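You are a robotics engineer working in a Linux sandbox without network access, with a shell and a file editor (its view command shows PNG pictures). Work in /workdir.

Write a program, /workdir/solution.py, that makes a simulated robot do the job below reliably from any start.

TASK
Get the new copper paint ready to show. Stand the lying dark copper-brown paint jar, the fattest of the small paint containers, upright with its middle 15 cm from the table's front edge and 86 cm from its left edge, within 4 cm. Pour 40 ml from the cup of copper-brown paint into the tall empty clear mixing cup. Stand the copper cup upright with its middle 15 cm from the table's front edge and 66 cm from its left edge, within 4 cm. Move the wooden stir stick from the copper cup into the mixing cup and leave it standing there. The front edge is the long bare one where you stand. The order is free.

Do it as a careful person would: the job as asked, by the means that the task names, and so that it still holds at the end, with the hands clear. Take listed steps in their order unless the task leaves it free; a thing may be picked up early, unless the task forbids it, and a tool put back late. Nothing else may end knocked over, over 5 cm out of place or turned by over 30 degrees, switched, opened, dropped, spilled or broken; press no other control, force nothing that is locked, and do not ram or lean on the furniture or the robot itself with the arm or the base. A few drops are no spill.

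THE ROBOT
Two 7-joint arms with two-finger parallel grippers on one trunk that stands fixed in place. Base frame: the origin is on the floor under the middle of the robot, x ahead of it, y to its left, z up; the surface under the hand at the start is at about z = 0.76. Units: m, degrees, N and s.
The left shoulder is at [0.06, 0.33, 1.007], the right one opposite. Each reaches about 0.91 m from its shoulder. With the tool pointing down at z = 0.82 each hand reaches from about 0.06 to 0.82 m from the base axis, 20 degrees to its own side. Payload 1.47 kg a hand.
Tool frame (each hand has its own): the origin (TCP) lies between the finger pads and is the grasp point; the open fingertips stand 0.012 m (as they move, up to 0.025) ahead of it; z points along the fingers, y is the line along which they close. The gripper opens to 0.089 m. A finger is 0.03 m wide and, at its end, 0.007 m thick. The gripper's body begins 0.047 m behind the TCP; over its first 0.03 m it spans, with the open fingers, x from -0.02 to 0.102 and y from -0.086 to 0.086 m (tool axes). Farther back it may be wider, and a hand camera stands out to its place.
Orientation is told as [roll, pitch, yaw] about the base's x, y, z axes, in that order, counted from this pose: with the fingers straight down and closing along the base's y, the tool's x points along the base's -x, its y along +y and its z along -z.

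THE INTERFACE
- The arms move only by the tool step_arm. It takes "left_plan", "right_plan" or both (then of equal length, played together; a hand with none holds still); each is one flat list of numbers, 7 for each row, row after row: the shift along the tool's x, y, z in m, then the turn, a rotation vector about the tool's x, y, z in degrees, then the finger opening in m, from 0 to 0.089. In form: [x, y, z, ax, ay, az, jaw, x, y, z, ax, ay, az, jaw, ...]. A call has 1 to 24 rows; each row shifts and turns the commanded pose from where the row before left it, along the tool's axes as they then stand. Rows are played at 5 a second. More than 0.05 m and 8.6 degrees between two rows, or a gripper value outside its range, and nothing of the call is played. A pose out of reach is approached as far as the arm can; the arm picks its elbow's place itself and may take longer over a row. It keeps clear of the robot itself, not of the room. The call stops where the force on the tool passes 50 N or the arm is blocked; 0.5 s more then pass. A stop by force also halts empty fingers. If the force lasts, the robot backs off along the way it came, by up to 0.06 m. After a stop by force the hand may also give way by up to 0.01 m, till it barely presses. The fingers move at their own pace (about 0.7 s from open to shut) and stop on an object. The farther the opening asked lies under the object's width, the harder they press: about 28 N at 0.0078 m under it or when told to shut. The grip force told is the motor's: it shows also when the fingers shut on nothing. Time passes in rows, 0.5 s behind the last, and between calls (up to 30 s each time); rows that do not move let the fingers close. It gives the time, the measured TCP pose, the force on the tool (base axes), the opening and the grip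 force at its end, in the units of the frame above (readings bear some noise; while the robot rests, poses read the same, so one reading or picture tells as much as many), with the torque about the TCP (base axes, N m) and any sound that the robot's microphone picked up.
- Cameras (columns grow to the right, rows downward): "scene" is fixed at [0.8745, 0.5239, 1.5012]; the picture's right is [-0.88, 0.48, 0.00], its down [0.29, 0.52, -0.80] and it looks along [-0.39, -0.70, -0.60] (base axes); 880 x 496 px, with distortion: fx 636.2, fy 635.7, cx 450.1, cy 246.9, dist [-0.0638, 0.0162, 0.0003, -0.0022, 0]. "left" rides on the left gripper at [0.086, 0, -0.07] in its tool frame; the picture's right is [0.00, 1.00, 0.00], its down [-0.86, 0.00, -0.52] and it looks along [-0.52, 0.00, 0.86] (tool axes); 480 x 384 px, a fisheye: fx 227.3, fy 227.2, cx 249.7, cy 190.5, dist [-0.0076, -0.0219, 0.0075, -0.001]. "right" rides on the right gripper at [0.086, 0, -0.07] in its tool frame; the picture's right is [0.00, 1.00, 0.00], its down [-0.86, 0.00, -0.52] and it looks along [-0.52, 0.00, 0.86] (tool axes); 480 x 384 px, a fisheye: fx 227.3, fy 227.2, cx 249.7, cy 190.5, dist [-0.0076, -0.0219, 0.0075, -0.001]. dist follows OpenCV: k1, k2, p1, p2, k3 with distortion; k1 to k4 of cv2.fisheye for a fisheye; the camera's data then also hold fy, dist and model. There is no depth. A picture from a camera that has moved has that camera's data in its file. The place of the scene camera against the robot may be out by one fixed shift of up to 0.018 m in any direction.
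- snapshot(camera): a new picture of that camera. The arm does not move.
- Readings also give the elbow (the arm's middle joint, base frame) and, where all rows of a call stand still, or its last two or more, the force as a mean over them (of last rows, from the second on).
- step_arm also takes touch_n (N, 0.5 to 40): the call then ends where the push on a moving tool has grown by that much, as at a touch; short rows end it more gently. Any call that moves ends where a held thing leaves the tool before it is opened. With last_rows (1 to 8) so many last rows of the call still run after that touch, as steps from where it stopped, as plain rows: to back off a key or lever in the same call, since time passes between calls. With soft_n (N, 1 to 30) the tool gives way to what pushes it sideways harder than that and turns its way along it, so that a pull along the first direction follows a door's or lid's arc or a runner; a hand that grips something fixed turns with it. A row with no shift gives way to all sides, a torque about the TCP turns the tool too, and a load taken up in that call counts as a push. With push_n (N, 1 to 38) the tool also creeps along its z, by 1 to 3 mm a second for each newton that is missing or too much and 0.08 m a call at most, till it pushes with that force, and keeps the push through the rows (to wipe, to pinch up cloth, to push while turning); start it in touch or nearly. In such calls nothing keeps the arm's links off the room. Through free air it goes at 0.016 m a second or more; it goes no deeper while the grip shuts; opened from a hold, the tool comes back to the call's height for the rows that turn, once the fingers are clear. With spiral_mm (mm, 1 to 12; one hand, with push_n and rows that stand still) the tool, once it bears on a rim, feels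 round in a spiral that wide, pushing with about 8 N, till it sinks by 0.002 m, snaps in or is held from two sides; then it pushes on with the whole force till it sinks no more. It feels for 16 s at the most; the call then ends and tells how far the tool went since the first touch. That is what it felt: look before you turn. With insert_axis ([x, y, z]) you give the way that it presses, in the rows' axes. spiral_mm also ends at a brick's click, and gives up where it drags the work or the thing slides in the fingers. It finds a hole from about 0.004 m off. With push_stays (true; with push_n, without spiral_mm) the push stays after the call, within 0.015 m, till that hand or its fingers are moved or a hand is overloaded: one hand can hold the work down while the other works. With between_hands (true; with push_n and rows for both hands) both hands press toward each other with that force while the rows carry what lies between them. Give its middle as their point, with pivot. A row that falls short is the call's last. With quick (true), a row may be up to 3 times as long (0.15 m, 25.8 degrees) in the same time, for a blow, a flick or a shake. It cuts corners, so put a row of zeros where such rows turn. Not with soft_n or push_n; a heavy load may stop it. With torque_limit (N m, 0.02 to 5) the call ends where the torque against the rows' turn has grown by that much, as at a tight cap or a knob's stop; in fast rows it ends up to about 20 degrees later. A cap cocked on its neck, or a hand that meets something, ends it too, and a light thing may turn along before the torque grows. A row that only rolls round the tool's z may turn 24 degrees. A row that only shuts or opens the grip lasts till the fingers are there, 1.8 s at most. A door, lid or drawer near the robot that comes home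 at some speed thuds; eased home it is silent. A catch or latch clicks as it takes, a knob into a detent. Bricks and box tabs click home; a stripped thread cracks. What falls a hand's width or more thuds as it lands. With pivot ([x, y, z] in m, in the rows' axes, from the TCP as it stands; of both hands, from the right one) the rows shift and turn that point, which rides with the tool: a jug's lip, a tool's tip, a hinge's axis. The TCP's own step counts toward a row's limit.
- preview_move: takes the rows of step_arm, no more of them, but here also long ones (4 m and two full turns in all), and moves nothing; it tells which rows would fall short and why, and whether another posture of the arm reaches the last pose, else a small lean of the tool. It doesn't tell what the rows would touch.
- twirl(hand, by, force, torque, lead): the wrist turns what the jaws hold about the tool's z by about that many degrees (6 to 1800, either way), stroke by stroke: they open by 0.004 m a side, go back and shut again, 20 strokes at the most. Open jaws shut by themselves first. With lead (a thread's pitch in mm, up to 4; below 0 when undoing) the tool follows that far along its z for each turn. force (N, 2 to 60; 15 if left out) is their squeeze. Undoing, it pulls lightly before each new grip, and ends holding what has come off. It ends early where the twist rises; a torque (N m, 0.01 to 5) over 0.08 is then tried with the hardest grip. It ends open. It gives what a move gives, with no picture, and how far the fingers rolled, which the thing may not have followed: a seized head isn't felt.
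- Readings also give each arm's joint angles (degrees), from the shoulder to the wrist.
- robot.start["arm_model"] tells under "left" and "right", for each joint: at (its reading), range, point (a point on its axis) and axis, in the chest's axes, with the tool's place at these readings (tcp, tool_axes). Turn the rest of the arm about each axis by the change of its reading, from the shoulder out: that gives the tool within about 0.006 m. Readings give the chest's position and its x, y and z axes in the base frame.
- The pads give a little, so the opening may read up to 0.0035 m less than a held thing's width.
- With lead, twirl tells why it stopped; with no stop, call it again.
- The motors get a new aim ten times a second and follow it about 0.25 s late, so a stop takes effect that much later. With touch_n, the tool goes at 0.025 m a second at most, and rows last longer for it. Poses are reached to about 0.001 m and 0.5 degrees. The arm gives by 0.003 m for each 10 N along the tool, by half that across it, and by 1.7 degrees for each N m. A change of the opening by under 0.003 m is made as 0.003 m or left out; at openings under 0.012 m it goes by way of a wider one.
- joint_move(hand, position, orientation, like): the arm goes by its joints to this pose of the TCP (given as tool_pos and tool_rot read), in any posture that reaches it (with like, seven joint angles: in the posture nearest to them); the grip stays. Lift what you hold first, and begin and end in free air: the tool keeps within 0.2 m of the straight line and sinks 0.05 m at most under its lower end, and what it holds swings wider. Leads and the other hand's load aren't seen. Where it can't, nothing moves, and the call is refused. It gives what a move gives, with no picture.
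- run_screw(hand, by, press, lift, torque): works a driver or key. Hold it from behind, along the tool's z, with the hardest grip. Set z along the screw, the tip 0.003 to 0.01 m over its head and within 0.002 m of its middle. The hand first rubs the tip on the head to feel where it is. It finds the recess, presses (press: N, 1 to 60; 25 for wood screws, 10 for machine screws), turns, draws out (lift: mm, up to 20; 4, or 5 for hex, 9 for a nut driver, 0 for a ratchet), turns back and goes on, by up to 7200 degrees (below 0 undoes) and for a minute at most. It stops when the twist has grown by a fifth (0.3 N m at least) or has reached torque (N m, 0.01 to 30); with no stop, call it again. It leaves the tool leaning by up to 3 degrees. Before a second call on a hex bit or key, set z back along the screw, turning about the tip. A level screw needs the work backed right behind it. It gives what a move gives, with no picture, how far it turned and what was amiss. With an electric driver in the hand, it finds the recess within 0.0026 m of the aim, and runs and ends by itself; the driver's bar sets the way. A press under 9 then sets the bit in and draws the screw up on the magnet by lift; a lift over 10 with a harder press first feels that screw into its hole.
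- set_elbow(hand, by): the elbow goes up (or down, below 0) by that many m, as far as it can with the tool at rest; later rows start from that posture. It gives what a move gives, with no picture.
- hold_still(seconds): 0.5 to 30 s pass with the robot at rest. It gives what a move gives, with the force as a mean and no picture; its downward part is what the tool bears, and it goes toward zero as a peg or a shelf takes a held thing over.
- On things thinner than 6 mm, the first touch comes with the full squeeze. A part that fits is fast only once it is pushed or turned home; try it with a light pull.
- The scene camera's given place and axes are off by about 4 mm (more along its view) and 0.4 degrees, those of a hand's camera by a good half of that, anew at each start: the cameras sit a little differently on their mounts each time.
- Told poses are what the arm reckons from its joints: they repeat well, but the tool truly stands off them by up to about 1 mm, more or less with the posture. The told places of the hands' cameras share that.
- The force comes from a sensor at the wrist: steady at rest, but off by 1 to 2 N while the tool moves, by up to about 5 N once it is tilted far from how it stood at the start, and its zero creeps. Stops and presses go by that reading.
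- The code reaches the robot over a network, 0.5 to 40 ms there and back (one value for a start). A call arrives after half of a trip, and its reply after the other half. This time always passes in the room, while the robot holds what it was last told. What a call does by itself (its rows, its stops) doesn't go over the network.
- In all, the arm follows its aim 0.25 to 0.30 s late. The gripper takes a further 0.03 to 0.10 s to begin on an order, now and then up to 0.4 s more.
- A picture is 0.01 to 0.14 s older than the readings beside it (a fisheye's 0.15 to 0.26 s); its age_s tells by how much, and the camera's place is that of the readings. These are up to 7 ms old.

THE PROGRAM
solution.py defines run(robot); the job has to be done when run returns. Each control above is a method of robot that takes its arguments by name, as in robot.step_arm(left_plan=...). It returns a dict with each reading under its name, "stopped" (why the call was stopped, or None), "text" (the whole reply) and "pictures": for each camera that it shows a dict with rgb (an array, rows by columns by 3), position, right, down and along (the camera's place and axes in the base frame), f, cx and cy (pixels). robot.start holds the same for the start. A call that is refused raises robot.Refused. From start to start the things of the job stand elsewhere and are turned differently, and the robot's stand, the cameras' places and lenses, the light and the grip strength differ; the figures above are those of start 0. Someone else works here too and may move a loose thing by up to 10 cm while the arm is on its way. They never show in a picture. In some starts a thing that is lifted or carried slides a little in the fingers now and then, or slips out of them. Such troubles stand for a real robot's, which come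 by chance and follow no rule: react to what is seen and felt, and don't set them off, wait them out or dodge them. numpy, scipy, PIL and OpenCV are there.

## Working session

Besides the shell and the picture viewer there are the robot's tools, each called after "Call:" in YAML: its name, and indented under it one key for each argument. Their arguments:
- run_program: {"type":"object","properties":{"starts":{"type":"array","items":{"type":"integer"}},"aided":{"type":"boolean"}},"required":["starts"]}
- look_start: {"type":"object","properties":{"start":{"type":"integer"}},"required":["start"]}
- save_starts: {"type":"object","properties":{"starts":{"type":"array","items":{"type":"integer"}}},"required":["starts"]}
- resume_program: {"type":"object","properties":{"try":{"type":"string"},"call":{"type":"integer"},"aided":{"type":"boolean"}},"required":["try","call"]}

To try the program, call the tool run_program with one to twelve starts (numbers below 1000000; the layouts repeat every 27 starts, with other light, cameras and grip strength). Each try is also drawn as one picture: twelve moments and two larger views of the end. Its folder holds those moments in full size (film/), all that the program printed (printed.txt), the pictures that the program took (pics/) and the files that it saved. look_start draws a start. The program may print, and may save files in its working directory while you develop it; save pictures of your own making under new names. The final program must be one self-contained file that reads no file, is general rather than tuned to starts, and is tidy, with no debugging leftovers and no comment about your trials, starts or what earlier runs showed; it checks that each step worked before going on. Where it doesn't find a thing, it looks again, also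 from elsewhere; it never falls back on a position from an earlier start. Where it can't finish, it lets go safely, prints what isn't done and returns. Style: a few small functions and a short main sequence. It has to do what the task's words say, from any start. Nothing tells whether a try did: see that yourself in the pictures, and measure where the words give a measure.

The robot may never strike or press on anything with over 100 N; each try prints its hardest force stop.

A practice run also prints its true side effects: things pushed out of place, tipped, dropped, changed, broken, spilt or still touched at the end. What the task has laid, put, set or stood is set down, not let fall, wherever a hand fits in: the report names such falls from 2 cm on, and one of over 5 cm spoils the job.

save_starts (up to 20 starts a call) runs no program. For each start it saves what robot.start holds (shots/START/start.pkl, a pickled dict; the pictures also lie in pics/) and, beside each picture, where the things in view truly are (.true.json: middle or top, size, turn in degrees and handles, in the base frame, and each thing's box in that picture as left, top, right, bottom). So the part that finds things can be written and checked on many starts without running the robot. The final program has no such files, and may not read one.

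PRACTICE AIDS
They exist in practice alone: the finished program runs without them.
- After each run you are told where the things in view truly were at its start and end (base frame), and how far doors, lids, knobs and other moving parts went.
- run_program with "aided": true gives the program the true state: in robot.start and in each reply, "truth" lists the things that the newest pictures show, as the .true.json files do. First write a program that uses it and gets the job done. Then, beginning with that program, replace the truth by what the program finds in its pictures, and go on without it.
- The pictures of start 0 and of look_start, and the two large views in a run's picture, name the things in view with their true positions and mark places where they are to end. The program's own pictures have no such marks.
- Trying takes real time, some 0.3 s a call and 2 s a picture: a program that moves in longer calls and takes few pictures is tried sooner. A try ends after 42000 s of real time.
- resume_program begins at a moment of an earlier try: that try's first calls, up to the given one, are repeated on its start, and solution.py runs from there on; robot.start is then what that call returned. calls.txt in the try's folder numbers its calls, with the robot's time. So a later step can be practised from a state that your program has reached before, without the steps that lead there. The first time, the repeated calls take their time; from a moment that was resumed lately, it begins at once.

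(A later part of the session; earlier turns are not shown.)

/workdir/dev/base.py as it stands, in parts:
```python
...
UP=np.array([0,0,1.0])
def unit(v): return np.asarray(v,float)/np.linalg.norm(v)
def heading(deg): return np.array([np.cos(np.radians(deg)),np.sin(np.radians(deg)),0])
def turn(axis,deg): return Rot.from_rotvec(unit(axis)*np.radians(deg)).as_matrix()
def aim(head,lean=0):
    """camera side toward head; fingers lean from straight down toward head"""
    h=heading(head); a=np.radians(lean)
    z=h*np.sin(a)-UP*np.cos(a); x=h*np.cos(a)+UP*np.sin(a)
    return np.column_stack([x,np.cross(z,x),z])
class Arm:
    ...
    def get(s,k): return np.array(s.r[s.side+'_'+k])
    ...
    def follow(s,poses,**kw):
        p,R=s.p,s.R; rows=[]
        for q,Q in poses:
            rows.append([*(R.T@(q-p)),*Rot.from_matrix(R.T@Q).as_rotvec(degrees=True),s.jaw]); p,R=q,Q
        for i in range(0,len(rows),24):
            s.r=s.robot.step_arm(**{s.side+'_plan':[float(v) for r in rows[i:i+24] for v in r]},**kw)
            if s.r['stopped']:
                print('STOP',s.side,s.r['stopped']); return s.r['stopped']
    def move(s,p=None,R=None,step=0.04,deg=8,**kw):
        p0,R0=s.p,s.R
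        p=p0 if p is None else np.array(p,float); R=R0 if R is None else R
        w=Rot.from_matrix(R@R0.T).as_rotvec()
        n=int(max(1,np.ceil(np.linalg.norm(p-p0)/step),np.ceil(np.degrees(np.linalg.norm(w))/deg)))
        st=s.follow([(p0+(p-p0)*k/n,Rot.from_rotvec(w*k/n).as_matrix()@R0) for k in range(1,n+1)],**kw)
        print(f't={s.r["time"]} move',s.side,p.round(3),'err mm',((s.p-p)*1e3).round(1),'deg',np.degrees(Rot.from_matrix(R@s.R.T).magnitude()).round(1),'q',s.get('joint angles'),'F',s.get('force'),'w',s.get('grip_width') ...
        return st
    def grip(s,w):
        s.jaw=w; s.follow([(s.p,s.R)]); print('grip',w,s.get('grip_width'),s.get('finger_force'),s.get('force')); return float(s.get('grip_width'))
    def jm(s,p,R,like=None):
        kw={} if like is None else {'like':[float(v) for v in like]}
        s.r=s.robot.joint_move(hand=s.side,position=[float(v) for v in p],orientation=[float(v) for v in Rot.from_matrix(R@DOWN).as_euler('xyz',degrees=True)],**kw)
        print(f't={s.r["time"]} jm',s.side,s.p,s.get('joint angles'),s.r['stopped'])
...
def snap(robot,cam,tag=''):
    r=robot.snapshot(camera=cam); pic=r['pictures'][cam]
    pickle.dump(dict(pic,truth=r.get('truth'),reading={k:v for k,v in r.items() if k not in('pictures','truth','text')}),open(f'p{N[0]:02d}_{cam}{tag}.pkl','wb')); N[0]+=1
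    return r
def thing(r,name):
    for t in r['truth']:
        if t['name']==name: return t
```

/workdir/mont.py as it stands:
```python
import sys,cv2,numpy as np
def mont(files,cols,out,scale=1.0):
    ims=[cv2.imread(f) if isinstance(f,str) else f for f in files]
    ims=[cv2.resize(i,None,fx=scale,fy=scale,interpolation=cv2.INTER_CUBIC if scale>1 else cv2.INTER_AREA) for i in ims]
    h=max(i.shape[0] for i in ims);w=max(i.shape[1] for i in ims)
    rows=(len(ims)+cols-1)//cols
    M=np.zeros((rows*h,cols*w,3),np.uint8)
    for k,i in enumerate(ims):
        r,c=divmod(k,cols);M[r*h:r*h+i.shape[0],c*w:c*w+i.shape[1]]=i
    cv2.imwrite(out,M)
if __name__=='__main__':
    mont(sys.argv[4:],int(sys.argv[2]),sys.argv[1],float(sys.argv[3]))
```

View /workdir/v/a.png

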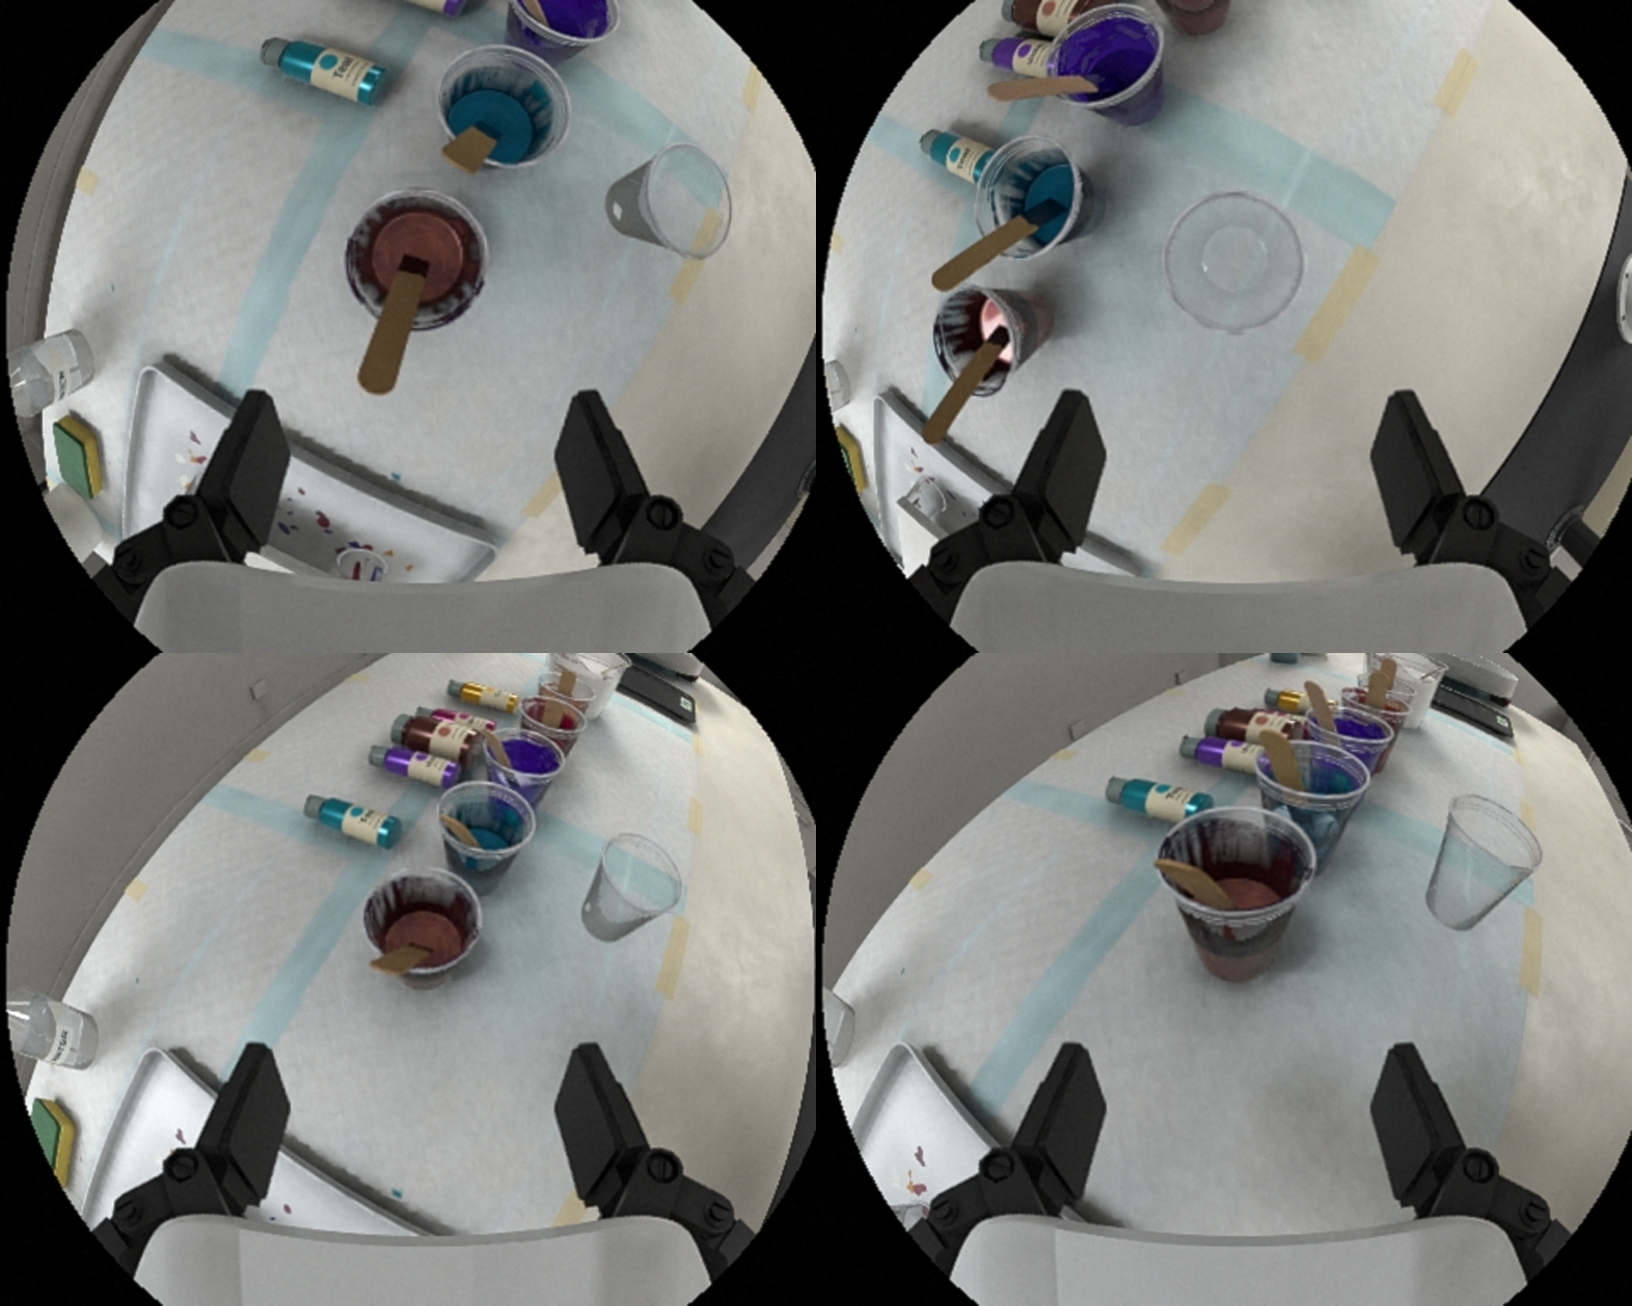

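```bash
cd /workdir; cat > dev/cam.py <<'E'
import numpy as np, cv2, pickle
def project(pic,P):
    d=np.asarray(P,float)-pic['position']
    x,y,z=d@pic['right'],d@pic['down'],d@pic['along']; k=pic['dist']
    if pic['model']=='fisheye':
        r=np.hypot(x,y)+1e-12; t=np.arctan2(r,z); s=t*(1+k[0]*t**2+k[1]*t**4+k[2]*t**6+k[3]*t**8)/r
        u,v=x*s,y*s
    else:
        x,y=x/z,y/z; r=x*x+y*y; s=1+k[0]*r+k[1]*r*r+k[4]*r**3
        u=x*s+2*k[2]*x*y+k[3]*(r+2*x*x); v=y*s+k[2]*(r+2*y*y)+2*k[3]*x*y
    return np.stack([pic['cx']+pic['f']*u,pic['cy']+pic['fy']*v],-1)
def sample(pic,P,img=None):
    uv=project(pic,P).astype(np.float32)
    return cv2.remap(pic['rgb'] if img is None else img,uv[...,0],uv[...,1],cv2.INTER_CUBIC)
def plane(pic,o,a,b,ra,rb,res):
    A,B=np.meshgrid(np.arange(ra[0],ra[1],res),np.arange(rb[0],rb[1],res))
    return sample(pic,np.asarray(o)+A[...,None]*np.asarray(a)+B[...,None]*np.asarray(b))
def gridded(im,ra,rb,res,step=0.01):
    im=np.ascontiguousarray(im[...,::-1]); o=im.copy()
    for v in np.arange(np.ceil(ra[0]/step),ra[1]/step):
        x=int(round((v*step-ra[0])/res)); cv2.line(o,(x,0),(x,im.shape[0]),(0,255,0) if v else (0,0,255),1); cv2.putText(im,f'{v*step*1000:.0f}',(x+1,10),0,0.35,(255,0,0))
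    for v in np.arange(np.ceil(rb[0]/step),rb[1]/step):
        y=int(round((v*step-rb[0])/res)); cv2.line(o,(0,y),(im.shape[1],y),(0,255,0) if v else (0,0,255),1); cv2.putText(im,f'{v*step*1000:.0f}',(0,y-1),0,0.35,(255,0,0))
    return cv2.addWeighted(im,0.8,o,0.2,0)
def load(f): return pickle.load(open(f,'rb'))
E
cat > dev/e2.py <<'E'
def run(robot):
    L,Rr=Arm(robot,'left'),Arm(robot,'right')
    jar=np.array(thing(robot.start,'copper paint jar')['centre']);cup=np.array(thing(robot.start,'copper paint cup')['centre']);mix=np.array(thing(robot.start,'empty mixing cup')['centre'])
    st=thing(robot.start,'copper stir stick'); sc=np.array(st['centre'])
    L.jm([0.36,0.42,1.15],aim(0),[0,-20,0,90,0,100,0])
    Rr.jm([0.40,-0.30,1.15],aim(0),[0,-20,0,90,0,100,0])
    cam=robot.start['pictures']['scene']
    p=np.array([0.60,0.10,1.0]); v=unit(p+[0,0,0.08]-cam['position']); x=unit(np.cross(UP,v)); 
    if x[0]<0: x=-x
    y=v if np.cross(x,v)[2]<0 else -v
    L.move([0.5,0.2,1.1],aim(-30,0))
    L.move(p,aim(np.degrees(np.arctan2(x[1],x[0])),0)); snap(robot,'scene','_side')
    L.grip(0.056);L.move(p,aim(np.degrees(np.arctan2(x[1],x[0]))-90,0)); snap(robot,'scene','_front');snap(robot,'left','_56')
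    L.grip(0.03);snap(robot,'left','_30');L.grip(0.0);snap(robot,'left','_0');L.grip(0.03)
    # stick
    ld=unit((sc-cup)*[1,1,0]); ax=ld*np.sin(np.radians(30))+UP*np.cos(np.radians(30))
    wd=np.cross(ld,UP)
    R=np.column_stack([wd,np.cross(-ax,wd),-ax]); g=sc+ax*0.068
    L.move(g+ax*0.06,R); snap(robot,'left','_pre')
    L.move(g,R,step=0.015); snap(robot,'left','_at')
    L.grip(0.0); snap(robot,'left','_held')
    L.move(g+ax*0.02+UP*0.11,R,step=0.02); r=snap(robot,'left','_up'); print(thing(r,'copper stir stick'))
    T=turn(UP,-100)
    g2=mix+T@(g-cup); R2=T@R; ax2=T@ax
    L.move(g2+ax2*0.02+UP*0.11,R2); snap(robot,'left','_over')
    L.move(g2+ax2*0.002+UP*0.001,R2,step=0.015); snap(robot,'left','_in')
    L.grip(0.02); L.move(g2+ax2*0.06,R2,step=0.015); r=snap(robot,'left','_rel'); print(thing(r,'copper stir stick'),thing(r,'empty mixing cup'))
    L.move(L.p+UP*0.05); L.grip(0.089)
    Rr.move(mix+[-0.03,-0.12,0.15],aim(75,50))
    Rr.move(mix+[-0.025,-0.095,0.0],aim(75,60));snap(robot,'right','_gauge');snap(robot,'scene')
    H=-70; Rg=aim(H,60); g=cup+UP*0.012
    L.move(g-Rg[:,2]*0.10+UP*0.1,Rg)
    L.move(g-Rg[:,2]*0.10,Rg);snap(robot,'left','_cuppre')
    L.move(g,Rg,step=0.015);snap(robot,'left','_cupat')
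    for w in [0.075,0.071,0.068,0.065,0.062]:
        L.grip(w)
        if L.get('finger_force')>5: break
    r=snap(robot,'left','_cupheld'); print(thing(r,'copper paint cup'))
    L.move(g+UP*0.12,Rg,step=0.015);r=snap(robot,'left','_cupup'); print(thing(r,'copper paint cup'))
    lip=Rg.T@(cup+UP*0.044+heading(H)*0.0365-g)
    def pose(t):
        R=aim(H,60-t); l=mix+UP*(0.044+0.012+max(0.012,0.09*np.cos(np.radians(min(90,t*1.5)))))-heading(H)*0.012
        return l-R@lip,R
    L.move(*pose(0),step=0.02)
    L.follow([pose(t) for t in range(3,46,3)])
    for t in range(48,72,2):
        L.follow([pose(t-1),pose(t)]); robot.hold_still(seconds=2)
        r=snap(robot,'right',f'_t{t}');snap(robot,'left',f'_t{t}'); print(t,r['time'],thing(r,'copper paint cup'),L.get('joint angles'))
    snap(robot,'scene')
    L.follow([pose(t) for t in range(66,-1,-3)])
    snap(robot,'right','_end');snap(robot,'left','_end')
E
cat dev/base.py dev/e2.py > solution.py
```

```text
(no output)
```

Call:
run_program:
  starts: [0]
  aided: true

```text
start 0: the program crashed; ended at 61 s after 54 calls; force stops 0; side effects: cup copper tipped; cup copper is still touched; picture: runs/005_start0/film.png
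truly, at the start (base frame, m): copper paint jar middle [0.792, -0.192, 0.787], turned -88.0 degrees; bare table front top [0.317, -0.2, 0.76], turned -90.0 degrees; copper paint cup middle [0.669, 0.055, 0.806], turned -90.0 degrees; empty mixing cup middle [0.542, -0.07, 0.806], turned 97.0 degrees; copper stir stick middle [0.666, 0.074, 0.831], turned -169.0 degrees; cup pour top [0.542, -0.07, 0.766], turned 97.0 degrees
truly, at the end (base frame, m): copper paint jar middle [0.792, -0.192, 0.787], turned -88.0 degrees; bare table front top [0.317, -0.2, 0.76], turned -90.0 degrees; copper paint cup middle [0.519, -0.006, 0.886], turned -100.0 degrees; empty mixing cup middle [0.542, -0.07, 0.806], turned 97.0 degrees; copper stir stick middle [0.602, 0.051, 0.763], turned 172.0 degrees; cup pour top [0.542, -0.07, 0.766], turned 97.0 degrees; violet paint cup middle [0.676, -0.144, 0.806], turned -90.0 degrees; teal stir stick middle [0.672, -0.027, 0.83], turned 178.0 degrees; berry stir stick middle [0.673, -0.219, 0.831], turned -171.0 degrees; violet stir stick middle [0.683, -0.126, 0.831], turned 161.0 degrees; berry paint cup middle [0.676, -0.239, 0.806], turned -90.0 degrees; teal paint cup middle [0.671, -0.046, 0.806], turned -90.0 degrees; gold stir stick middle [0.681, -0.311, 0.831], turned -173.0 degrees; gold paint cup middle [0.683, -0.33, 0.806], turned -90.0 degrees; violet paint bottle middle [0.792, -0.143, 0.778], turned -86.0 degrees; berry paint bottle middle [0.792, -0.249, 0.778], turned -84.0 degrees
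truly, parts that move: teal bottle lid turns from 0 (shut) to 150 (open) degrees: 0 at the start, 0 to 0 on the way, 0 at the end
tick', 'centre': [0.602, 0.051, 0.763], 'size': [0.018, 0.002, 0.15], 'yaw': 172.0, 'tilt': 90, 'foot_top_z': [0.762, 0.764]} {'name': 'empty mixing cup', 'centre': [0.542, -0.07, 0.806], 'size': [0.073, 0.071, 0.088], 'yaw': 97.0, 'tilt': 0, 'foot_top_z': [0.762, 0.85]}
t=33.1 move left [0.632 0.026 1.064] err mm [ -1.5   1.2 -46.6] deg 0.1 q [ 16.7  59.    0.2  22.3  28.9 108.5 -15.3] F [0.  0.  0.4] w 0.0199
grip 0.089 0.0889 0.0 [-0.1  0.1  0.4]
t=37.2 move right [ 0.512 -0.19   0.956] err mm [ 0.7 -0.7  0.2] deg 0.2 q [  40.6   -5.5  -40.2  134.7   60.9   52.8 -115.4] F [ 0.1 -0.2 -0.3] w 0.0889
t=38.7 move right [ 0.517 -0.165  0.806] err mm [-0.9 -0.3 -0.1] deg 0.2 q [  35.    25.9  -37.1  133.3   96.    70.2 -149.2] F [-0.3 -0.5  0.2] w 0.0889
t=41.3 move left [0.639 0.136 0.968] err mm [ 0.8 -0.1  0.2] deg 0.2 q [   0.5   16.6    4.1  111.6   76.5   53.1 -117.4] F [1.8 0.4 0.7] w 0.0889
t=42.5 move left [0.639 0.136 0.868] err mm [-0.3  0.5  0.2] deg 0.5 q [  -0.4   27.1    5.6  112.4   85.    50.1 -131.8] F [1.2 0.1 0.4] w 0.0889
t=44.4 move left [0.669 0.055 0.818] err mm [ 0.  -0.7  1.1] deg 0.1 q [   7.6   39.7    7.4  100.5   90.3   42.8 -132.2] F [1.7 1.1 3.2] w 0.0889
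grip 0.075 0.0749 0.1 [1.1 0.4 2. ]
grip 0.071 0.071 0.1 [1.6 0.5 1.1]
grip 0.068 0.0679 0.6 [1.7 0.5 1. ]
grip 0.065 0.0663 3.0 [1.6 0.2 1.5]
grip 0.062 0.0647 8.4 [1.2 0.6 1.8]
{'name': 'copper paint cup', 'centre': [0.669, 0.053, 0.806], 'size': [0.073, 0.073, 0.088], 'yaw': -91.0, 'tilt': 0, 'foot_top_z': [0.762, 0.85]}
t=51.4 move left [0.669 0.055 0.938] err mm [ 0.2  0.1 -0.8] deg 0.2 q [   8.3   26.4    6.2  102.8   80.6   44.6 -116.4] F [ 1.3  0.3 -0.2] w 0.0647
{'name': 'copper paint cup', 'centre': [0.67, 0.054, 0.925], 'size': [0.073, 0.073, 0.088], 'yaw': -91.0, 'tilt': 0, 'foot_top_z': [0.88, 0.969]}
t=53.8 move left [ 0.525 -0.024  0.92 ] err mm [-0.4  0.3  0.2] deg 0.3 q [  15.6   11.5   14.9  125.8  102.9   32.7 -130.7] F [ 1.2  0.2 -0.3] w 0.0647
Traceback (most recent call last):
  File "solution.py", line 98, in run
    r=snap(robot,'right',f'_t{t}');snap(robot,'left',f'_t{t}'); print(t,r['time'],thing(r,'copper paint cup'),L.get('joint angles'))
                                                                        ~^^^^^^^^
KeyError: 'time'
```

```bash
cd /workdir; cut -c1-220 runs/005_start0/printed.txt | head -24; ls runs/005_start0/*.pkl | xargs -n1 basename | tr '\n' ' '; cat > pv.py <<'E'
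import sys,pickle,glob,cv2,numpy as np,os
from mont import mont
out,cols,scale=sys.argv[1],int(sys.argv[2]),float(sys.argv[3])
ims=[]
for f in sys.argv[4:]:
    im=np.ascontiguousarray(pickle.load(open(f,'rb'))['rgb'][...,::-1]) if f.endswith('pkl') else cv2.imread(f)
    if im.shape[1]>500 and cols>2: im=cv2.resize(im,(480,270),interpolation=cv2.INTER_AREA)
    cv2.putText(im,f.replace('runs/','').replace('pics/','')[:-4],(2,14),0,0.5,(0,255,255),1); ims.append(im)
mont(ims,cols,out,scale)
E
python3 pv.py v/a.png 4 0.85 runs/005_start0/p0[2-9]*.pkl runs/005_start0/p1[0-7]*.pkl
```

```text
t=3.5 jm left [0.3601 0.4202 1.15  ] [ 16.5 -32.3 -21.6 113.4 -11.4  97.   -3.3] None
t=7.0 jm right [ 0.4003 -0.2998  1.1496] [  5.3 -24.   -0.2 110.1   0.   93.9   5. ] None
t=9.0 move left [0.5 0.2 1.1] err mm [ 0.2 -1.9  0.6] deg 0.2 q [ 29.4  -3.6 -12.2  99.1  -0.7  84.3 -12.8] F [-0.1 -0.5  0. ] w 0.0889
t=11.3 move left [0.6 0.1 1. ] err mm [0.  2.3 0.7] deg 0.3 q [ 30.   22.7  -9.2  81.9   3.7  76.  -12.4] F [-0.3 -0.2 -0.1] w 0.0889
grip 0.056 0.0562 0.1 [-0.1 -0.2 -0.1]
t=16.2 move left [0.6 0.1 1. ] err mm [-0.2  0.3 -0.4] deg 0.2 q [ 22.5  22.1   0.7  82.7  -0.3  75.  -99.7] F [-0.1 -0.1  0.2] w 0.0562
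grip 0.03 0.03 0.1 [-0.2 -0.1  0.2]
grip 0.0 0.0 22.6 [0.  0.  0.2]
grip 0.03 0.03 0.1 [-0.1  0.   0. ]
t=23.3 move left [0.656 0.137 0.942] err mm [-0.  -0.  -0.2] deg 0.3 q [17.4 25.  -9.9 93.6 39.3 58.2 -2.4] F [0.8 0.1 0.4] w 0.03
t=24.6 move left [0.661 0.108 0.89 ] err mm [-0.2  0.  -0.3] deg 0.1 q [ 20.9  30.7 -10.2  93.6  43.1  52.7  -4.4] F [0.5 0.1 0.4] w 0.03
grip 0.0 0.0016 24.1 [ 0.8 -0.1  0.5]
t=27.8 move left [0.659 0.117 1.017] err mm [ 0.1 -1.2 -0.8] deg 0.2 q [ 19.8  23.7 -11.9  84.   36.3  67.2   5.4] F [ 0.6 -0.1  0.1] w 0.0016
{'name': 'copper stir stick', 'centre': [0.664, 0.082, 0.957], 'size': [0.018, 0.002, 0.15], 'yaw': -170.0, 'tilt': 30, 'foot_top_z': [0.892, 1.023]}
t=29.9 move left [ 0.605 -0.071  1.017] err mm [ 28.1 100.2   0.5] deg 53.4 q [ 16.5  59.6  -0.6  21.3  29.8 108.5 -14.1] F [0.3 0.1 0.4] w 0.0016
t=30.6 move left [ 0.596 -0.071  0.893] err mm [ 36.3  98.5 120.9] deg 52.4 q [ 16.8  59.7  -0.5  21.7  29.5 108.3 -15. ] F [-0.1  0.1  0.4] w 0.0016
grip 0.02 0.0199 0.0 [-0.1  0.   0.3]
t=32.3 move left [ 0.625 -0.071  0.942] err mm [ 6.5 98.  71.6] deg 52.0 q [ 1.680e+01  5.950e+01 -1.000e-01  2.210e+01  2.910e+01  1.082e+02
 -1.540e+01] F [-0.2  0.   0.3] w 0.0199
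{'name': 'copper stir stick', 'centre': [0.602, 0.051, 0.763], 'size': [0.018, 0.002, 0.15], 'yaw': 172.0, 'tilt': 90, 'foot_top_z': [0.762, 0.764]} {'name': 'empty mixing cup', 'centre': [0.542, -0.07, 0.806], 'size': [
t=33.1 move left [0.632 0.026 1.064] err mm [ -1.5   1.2 -46.6] deg 0.1 q [ 16.7  59.    0.2  22.3  28.9 108.5 -15.3] F [0.  0.  0.4] w 0.0199
grip 0.089 0.0889 0.0 [-0.1  0.1  0.4]
t=37.2 move right [ 0.512 -0.19   0.956] err mm [ 0.7 -0.7  0.2] deg 0.2 q [  40.6   -5.5  -40.2  134.7   60.9   52.8 -115.4] F [ 0.1 -0.2 -0.3] w 0.0889
t=38.7 move right [ 0.517 -0.165  0.806] err mm [-0.9 -0.3 -0.1] deg 0.2 q [  35.    25.9  -37.1  133.3   96.    70.2 -149.2] F [-0.3 -0.5  0.2] w 0.0889
p00_scene_side.pkl p01_scene_front.pkl p02_left_56.pkl p03_left_30.pkl p04_left_0.pkl p05_left_pre.pkl p06_left_at.pkl p07_left_held.pkl p08_left_up.pkl p09_left_over.pkl p10_left_in.pkl p11_left_rel.pkl p12_right_gauge.pkl p13_scene.pkl p14_left_cuppre.pkl p15_left_cupat.pkl p16_left_cupheld.pkl p17_left_cupup.pkl p18_right_t48.pkl p19_left_t48.pkl 
```

View /workdir/v/a.png

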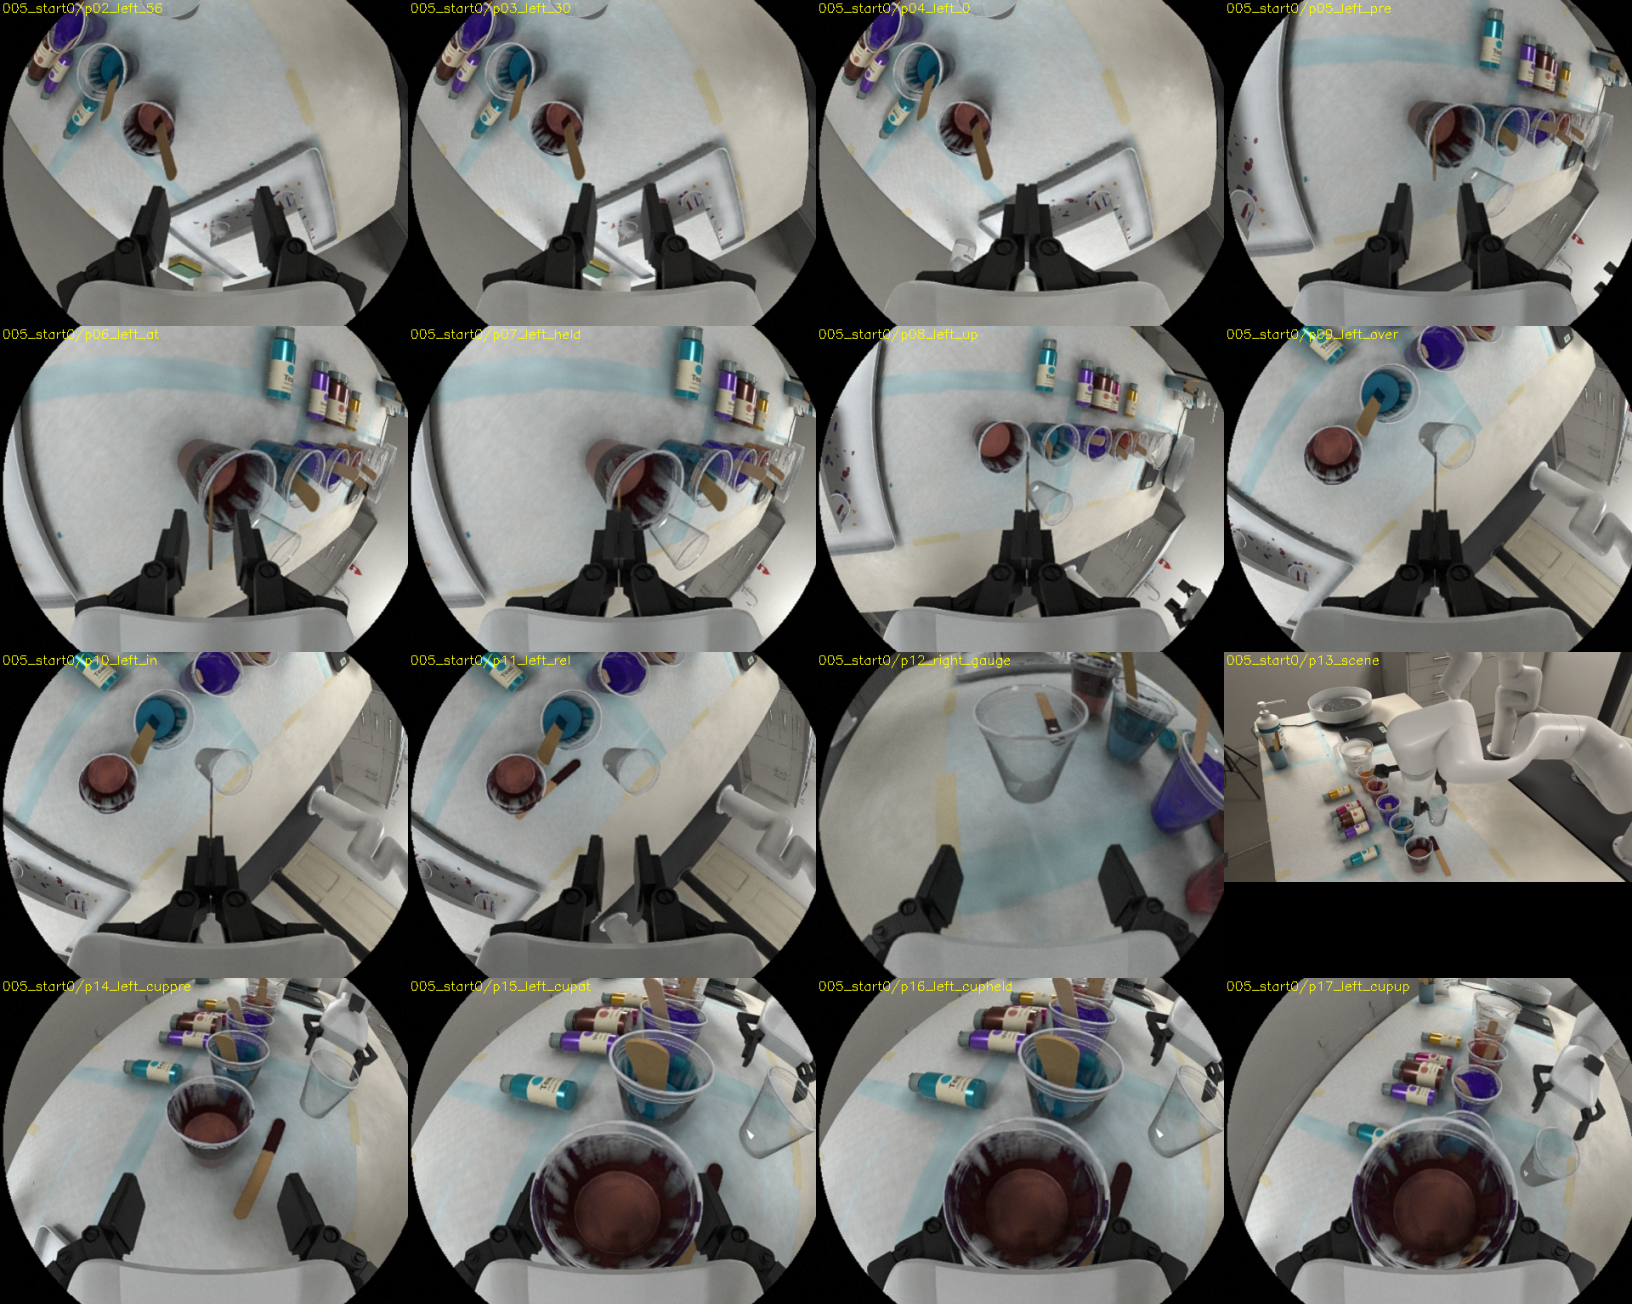

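```bash
cd /workdir; cat > t.py <<'E'
import sys; sys.path.insert(0,'dev')
from cam import *; from base import *; from mont import mont
d='runs/005_start0/'
pic=load(d+'p00_scene_side.pkl')
p=np.array([0.60,0.1023,1.0007]); v=unit(np.array([0.6,0.1,1.08])-pic['position']); x=unit(np.cross(UP,v)); x=x if x[0]>0 else -x
print(v,x)
ra,rb=(-0.12,0.14),(-0.2,0.04)
a=gridded(plane(pic,p,x,-UP,ra,rb,0.0004),ra,rb,0.0004,0.02)
pic=load(d+'p01_scene_front.pkl')
b=gridded(plane(pic,[0.6,0.1,1.0],x,-UP,ra,rb,0.0004),ra,rb,0.0004,0.02)
pic=load(d+'p12_right_gauge.pkl'); m=np.array([0.542,-0.07,0.762]); v=unit((m-pic['position'])*[1,1,0]); x=np.cross(v,UP)
im=cv2.resize(pic['rgb'][20:200,160:340,::-1],None,fx=3.4,fy=3.4,interpolation=cv2.INTER_CUBIC)
im=np.clip((im.astype(float)-60)*2.5,0,255).astype(np.uint8)
t=np.linspace(0,2*np.pi,40)
for r,z in[(0.0365,0.088),(0.0235,0)]:
    for u in project(pic,m+np.stack([r*np.cos(t),r*np.sin(t),z+0*t],1)):
        cv2.circle(im,tuple(int(q) for q in (u-[160,20]+0.5)*3.4),1,(0,0,255),-1)
mont([a,b,im],3,'v/a.png')
E
python3 t.py
```

```text
[-0.41742067 -0.64460699 -0.64050122] [ 0.83937885 -0.54354682  0.        ]
```

View /workdir/v/a.png

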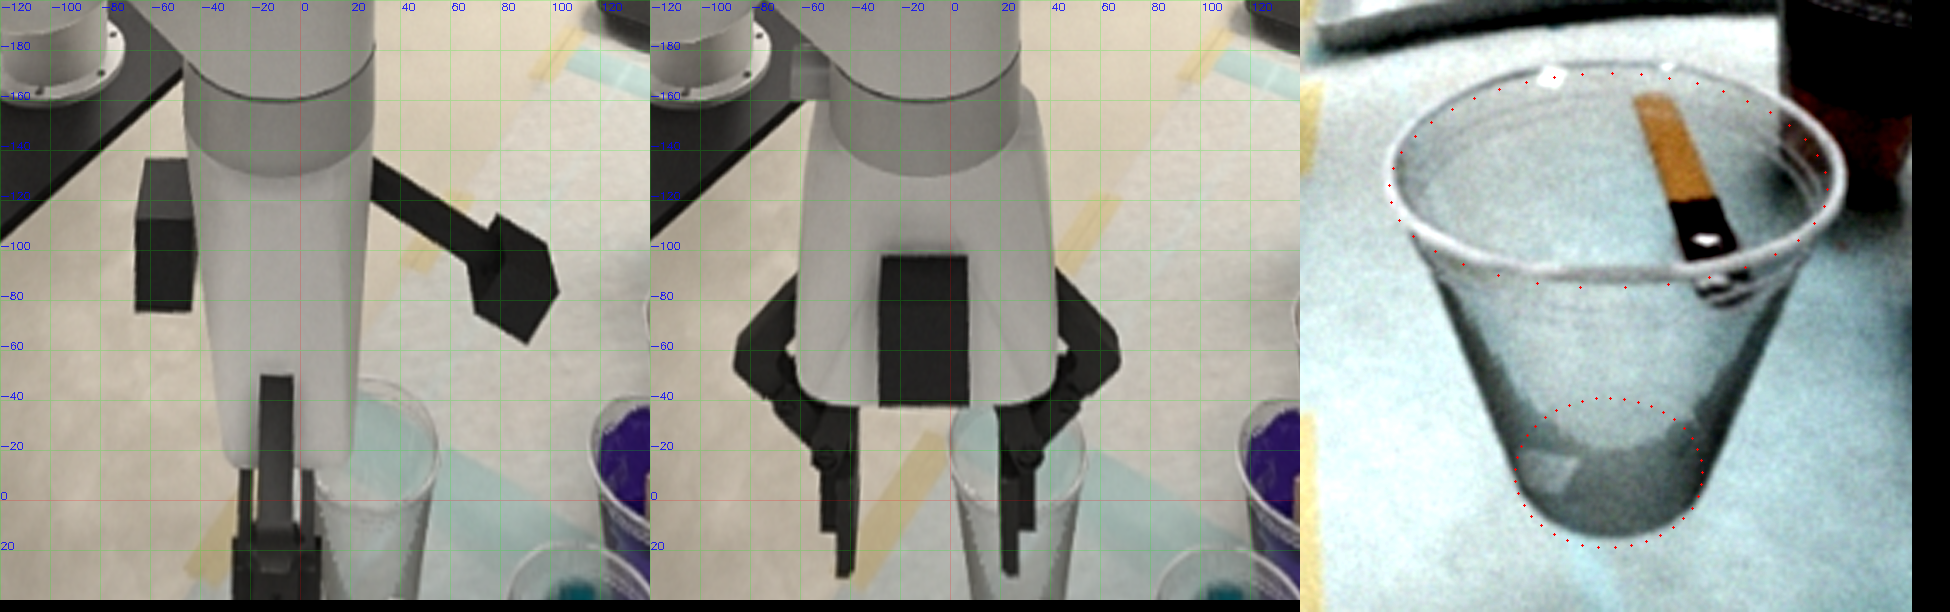

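```bash
cd /workdir; cat > dev/e3.py <<'E'
def run(robot):
    L,Rr=Arm(robot,'left'),Arm(robot,'right')
    cup=np.array(thing(robot.start,'copper paint cup')['centre']);mix=np.array(thing(robot.start,'empty mixing cup')['centre'])
    st=thing(robot.start,'copper stir stick'); sc=np.array(st['centre'])
    L.jm([0.36,0.42,1.15],aim(0),[0,-20,0,90,0,100,0])
    Rr.jm([0.40,-0.30,1.15],aim(0),[0,-20,0,90,0,100,0])
    print(robot.preview_move(left_plan=[0.2,0,0,0,0,0,0.05,0.5,0,0,0,0,0,0.05]))
    print(robot.preview_move(left_plan=[0.2,0,0,0,0,0,0.05]))
    L.jaw=0.03
    ld=unit((sc-cup)*[1,1,0]); ax=ld*np.sin(np.radians(30))+UP*np.cos(np.radians(30))
    wd=np.cross(ld,UP)
    R=np.column_stack([wd,np.cross(-ax,wd),-ax]); g=sc+ax*0.072
    L.move(g+ax*0.06,R)
    L.move(g,R,step=0.015)
    L.grip(0.0)
    ld2=heading(200); ax2=ld2*np.sin(np.radians(30))+UP*np.cos(np.radians(30)); wd2=-np.cross(ld2,UP)
    R2=np.column_stack([wd2,np.cross(-ax2,wd2),-ax2]); g2=mix+ld2*0.019+UP*0.025+ax2*0.072
    L.move(g+ax*0.05+UP*0.11,R,step=0.02)
    L.move(g2+ax2*0.05+UP*0.11,R2); snap(robot,'left','_over')
    L.move(g2+ax2*0.002+UP*0.001,R2,step=0.015); snap(robot,'left','_in')
    L.grip(0.02); L.move(g2+ax2*0.06,R2,step=0.015); r=snap(robot,'left','_rel'); print(thing(r,'copper stir stick'),thing(r,'empty mixing cup'))
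    L.move(L.p+UP*0.05); L.grip(0.089)
    Rr.move(mix+[0,-0.14,0.15],aim(-90,-42))
    Rr.move(mix+[0,-0.075,0.02],aim(-90,-42));snap(robot,'right','_gauge');snap(robot,'scene')
    H=-70; Rg=aim(H,60); g=cup+UP*0.018-heading(H)*0.008
    L.move(g-Rg[:,2]*0.10+UP*0.12,Rg)
    L.move(g-Rg[:,2]*0.10,Rg);snap(robot,'left','_cuppre')
    L.move(g,Rg,step=0.015)
    for w in [0.071,0.066,0.062]:
        L.grip(w)
    r=snap(robot,'left','_cupheld'); print(thing(r,'copper paint cup'))
    L.move(g+UP*0.12-heading(H)*0.05,Rg,step=0.015)
    lip=Rg.T@(cup+UP*0.044+heading(H)*0.0365-g)
    def pose(t):
        R=aim(H,60-t); l=mix+UP*(0.044+0.012+max(0.012,0.09*np.cos(np.radians(min(90,t*1.5)))))-heading(H)*0.012
        return l-R@lip,R
    L.move(*pose(0),step=0.02)
    L.follow([pose(t) for t in range(3,52,3)])
    for t in range(54,80,2):
        L.follow([pose(t-1),pose(t)]); snap(robot,'right',f'_t{t}a'); robot.hold_still(seconds=4)
        snap(robot,'right',f'_t{t}b');r=snap(robot,'left',f'_t{t}'); print(t,thing(r,'copper paint cup'),L.get('joint angles'))
    snap(robot,'scene')
    L.follow([pose(t) for t in range(75,-1,-3)])
    snap(robot,'right','_end');snap(robot,'left','_end')
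    g=np.array([0.34,0.1,0.806])+g-cup
    L.move(g+UP*0.1);L.move(g+UP*0.01);L.move(g-UP*0.005,step=0.003,touch_n=2); L.grip(0.089);L.move(g-Rg[:,2]*0.1)
E
cat dev/base.py dev/e3.py > solution.py
```

```text
(no output)
```

Call:
run_program:
  starts: [0]
  aided: true

```text
start 0: the program ran to its end; ended at 135 s after 107 calls; force stops 0; side effects: none; picture: runs/006_start0/film.png
truly, at the start (base frame, m): copper paint jar middle [0.792, -0.192, 0.787], turned -88.0 degrees; bare table front top [0.317, -0.2, 0.76], turned -90.0 degrees; copper paint cup middle [0.669, 0.055, 0.806], turned -90.0 degrees; empty mixing cup middle [0.542, -0.07, 0.806], turned 97.0 degrees; copper stir stick middle [0.666, 0.074, 0.831], turned -169.0 degrees; cup pour top [0.542, -0.07, 0.766], turned 97.0 degrees
truly, at the end (base frame, m): copper paint jar middle [0.792, -0.192, 0.787], turned -88.0 degrees; bare table front top [0.317, -0.2, 0.76], turned -90.0 degrees; copper paint cup middle [0.339, 0.098, 0.804], turned -90.0 degrees; empty mixing cup middle [0.542, -0.07, 0.806], turned 97.0 degrees; copper stir stick middle [0.525, -0.077, 0.831], turned 110.0 degrees; cup pour top [0.542, -0.07, 0.766], turned 97.0 degrees; violet paint cup middle [0.676, -0.144, 0.806], turned -90.0 degrees; violet stir stick middle [0.683, -0.126, 0.831], turned 161.0 degrees; berry stir stick middle [0.673, -0.219, 0.831], turned -171.0 degrees; teal paint cup middle [0.671, -0.046, 0.806], turned -90.0 degrees; berry paint cup middle [0.676, -0.239, 0.806], turned -90.0 degrees; teal stir stick middle [0.672, -0.027, 0.83], turned 178.0 degrees; gold stir stick middle [0.681, -0.311, 0.831], turned -173.0 degrees; gold paint cup middle [0.683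, -0.33, 0.806], turned -90.0 degrees; violet paint bottle middle [0.792, -0.143, 0.778], turned -86.0 degrees; berry paint bottle middle [0.792, -0.249, 0.778], turned -84.0 degrees
truly, parts that move: teal bottle lid turns from 0 (shut) to 150 (open) degrees: 0 at the start, 0 to 0 on the way, 0 at the end
, 0.073, 0.088], 'yaw': -107.0, 'tilt': 62, 'foot_top_z': [0.822, 0.946]} [ 54.6  27.  -21.1  93.4   9.   63.2 -38.6]
64 {'name': 'copper paint cup', 'centre': [0.519, -0.008, 0.887], 'size': [0.073, 0.073, 0.088], 'yaw': -109.0, 'tilt': 63, 'foot_top_z': [0.825, 0.948]} [ 54.5  28.3 -21.   90.9   8.6  65.9 -38.2]
66 {'name': 'copper paint cup', 'centre': [0.519, -0.007, 0.887], 'size': [0.073, 0.073, 0.088], 'yaw': -111.0, 'tilt': 65, 'foot_top_z': [0.826, 0.948]} [ 54.8  30.  -21.2  88.1   7.5  69.  -37.2]
68 {'name': 'copper paint cup', 'centre': [0.52, -0.008, 0.891], 'size': [0.073, 0.073, 0.088], 'yaw': -113.0, 'tilt': 67, 'foot_top_z': [0.83, 0.951]} [ 54.9  31.4 -21.3  85.2   6.6  71.7 -36.5]
70 {'name': 'copper paint cup', 'centre': [0.519, -0.009, 0.891], 'size': [0.073, 0.073, 0.088], 'yaw': -116.0, 'tilt': 69, 'foot_top_z': [0.832, 0.95]} [ 54.6  33.6 -21.1  81.7   6.1  75.2 -36.1]
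72 {'name': 'copper paint cup', 'centre': [0.52, -0.009, 0.894], 'size': [0.073, 0.073, 0.088], 'yaw': -118.0, 'tilt': 71, 'foot_top_z': [0.836, 0.953]} [ 54.7  35.1 -21.1  78.8   5.4  78.  -35.5]
74 {'name': 'copper paint cup', 'centre': [0.52, -0.01, 0.895], 'size': [0.073, 0.073, 0.088], 'yaw': -122.0, 'tilt': 73, 'foot_top_z': [0.838, 0.953]} [ 54.3  37.5 -21.   74.9   5.   81.5 -35.3]
76 {'name': 'copper paint cup', 'centre': [0.52, -0.011, 0.897], 'size': [0.073, 0.073, 0.088], 'yaw': -125.0, 'tilt': 75, 'foot_top_z': [0.841, 0.954]} [ 54.4  39.6 -21.1  71.2   4.2  84.9 -34.7]
78 {'name': 'copper paint cup', 'centre': [0.521, -0.011, 0.898], 'size': [0.073, 0.073, 0.088], 'yaw': -128.0, 'tilt': 76, 'foot_top_z': [0.843, 0.954]} [ 53.9  41.5 -21.   67.9   4.   87.5 -34.6]
t=129.9 move left [0.337 0.108 0.924] err mm [ 0.2 -0.1 -0.3] deg 0.1 q [  33.9  -36.3  -10.2  170.9   93.8   33.3 -126.6] F [1.2 0.2 0.6] w 0.0651
t=131.2 move left [0.337 0.108 0.834] err mm [ 1.  -0.1  0.1] deg 0.1 q [  32.8  -11.2  -13.8  168.   114.7   45.1 -157.4] F [ 1.2 -0.1  0.5] w 0.0651
STOP left stopped in row 6 (left hand): the force on the tool changed by as much as was asked; the commanded pose now lies on the row's line, as far along as the tool got
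t=133.1 move left [0.337 0.108 0.819] err mm [-0.8 -0.4  3.2] deg 0.1 q [  32.6   -7.8  -13.9  167.7  116.8   47.2 -160.6] F [1.2 0.2 0.4] w 0.0651
grip 0.089 0.0889 0.1 [1.3 0.2 0.6]
t=135.2 move left [0.308 0.189 0.874] err mm [ 15.1 -41.4 -26.1] deg 0.1 q [  26.7  -22.2  -17.9  174.1   99.9   43.8 -150.5] F [1.4 0.3 0.7] w 0.0889
```

```bash
cd /workdir; cut -c1-700 runs/006_start0/printed.txt | sed -n 3,4p;  cut -c1-150 runs/006_start0/printed.txt | sed -n 16,27p; cat > t.py <<'E'
import sys,glob; sys.path.insert(0,'dev')
from cam import *; from base import *; from mont import mont
d='runs/006_start0/'
ims=[]
for f in sorted(glob.glob(d+'*right_t*.pkl'))+glob.glob(d+'*right_end.pkl'):
    pic=load(f); u,v=project(pic,[0.542,-0.07,0.81]).astype(int)
    im=np.ascontiguousarray(pic['rgb'][max(0,v-75):v+95,u-50:u+50,::-1][::-1,::-1]); im=cv2.resize(im,None,fx=2,fy=2,interpolation=cv2.INTER_CUBIC)
    cv2.putText(im,f.split('_')[-1][:-4],(2,14),0,0.5,(0,255,255),1); ims.append(im)
mont(ims,9,'v/a.png')
E
python3 t.py; python3 pv.py v/b.png 4 0.85 runs/006_start0/*{left_rel,right_gauge,left_t54,left_t62,left_t66,left_t74,right_t74a,left_end}.pkl
```

```text
  5.300e+00] None
{'stopped': None, 'text': 'left hand would fall short: row 2 (row 2: the arm is stretched; short by 0.411 m and 0.0 degrees; no clear posture reaches the last pose from here)', 'left hand would fall short': 'row 2 (row 2: the arm is stretched; short by 0.411 m and 0.0 degrees; no clear posture reaches the last pose from here)', 'truth': [{'name': 'copper paint jar', 'centre': [0.792, -0.192, 0.787], 'size': [0.051, 0.05, 0.098], 'yaw': -88.0, 'tilt': 90, 'foot_top_z': [0.762, 0.812]}, {'name': 'bare table front', 'top': [0.317, -0.2, 0.76], 'size': [1.7, 0.22], 'yaw': -90.0}, {'name': 'copper paint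 cup', 'centre': [0.669, 0.055, 0.806], 'size': [0.073, 0.073, 0.088], 'yaw': -90.0, 'tilt': 0,
grip 0.089 0.0889 0.0 [ 0.2  0.1 -0.2]
t=28.8 move right [ 0.542 -0.21   0.956] err mm [-0.3 -0.9  0.9] deg 0.2 q [ -0.4   6.9  -2.6 117.3  46.7  67.2  63.7] F [-0.6 -0.3  0.5] w 0.0889
t=30.1 move right [ 0.542 -0.145  0.826] err mm [ 0.   0.9 -0.6] deg 0.1 q [  4.5  20.9   3.1 121.2  58.5  49.5  53.1] F [ 0.1  0.1 -0.2] w 0.0889
t=33.3 move left [0.637 0.144 0.994] err mm [-0.5 -0.8 -0.1] deg 0.3 q [  24.2   14.5  -23.4  111.7   79.5   59.7 -115.5] F [1.3 0.1 0.7] w 0.0889
t=35.2 move left [0.637 0.144 0.874] err mm [ 0.4 -0.2  0.9] deg 0.2 q [  20.6   27.2  -19.7  112.9   90.5   59.8 -131. ] F [1.4 0.  0.6] w 0.0889
t=37.3 move left [0.666 0.063 0.824] err mm [-0.6  0.3 -0.2] deg 0.2 q [  25.4   39.2  -15.9  102.2   98.8   54.4 -131.4] F [1.2 0.2 0.7] w 0.0889
grip 0.071 0.071 0.2 [1.4 0.2 0.7]
grip 0.066 0.0671 4.1 [1.7 0.6 1.4]
grip 0.062 0.0651 10.9 [0.7 0.7 3.4]
{'name': 'copper paint cup', 'centre': [0.668, 0.055, 0.806], 'size': [0.073, 0.073, 0.088], 'yaw': -90.0, 'tilt': 0, 'foot_top_z': [0.762, 0.85]}
t=43.4 move left [0.649 0.11  0.944] err mm [-0.4 -0.3 -1.3] deg 0.2 q [  24.3   22.   -19.6  109.3   85.6   57.  -120.2] F [ 1.4  0.2 -0.2] w 0.0651
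t=45.7 move left [ 0.523 -0.017  0.926] err mm [ 0.2 -0.6  0.4] deg 0.3 q [  37.3    9.6   -8.9  127.1  102.9   37.  -128.6] F [ 1.5  0.1 -0.3] w 0.06
```

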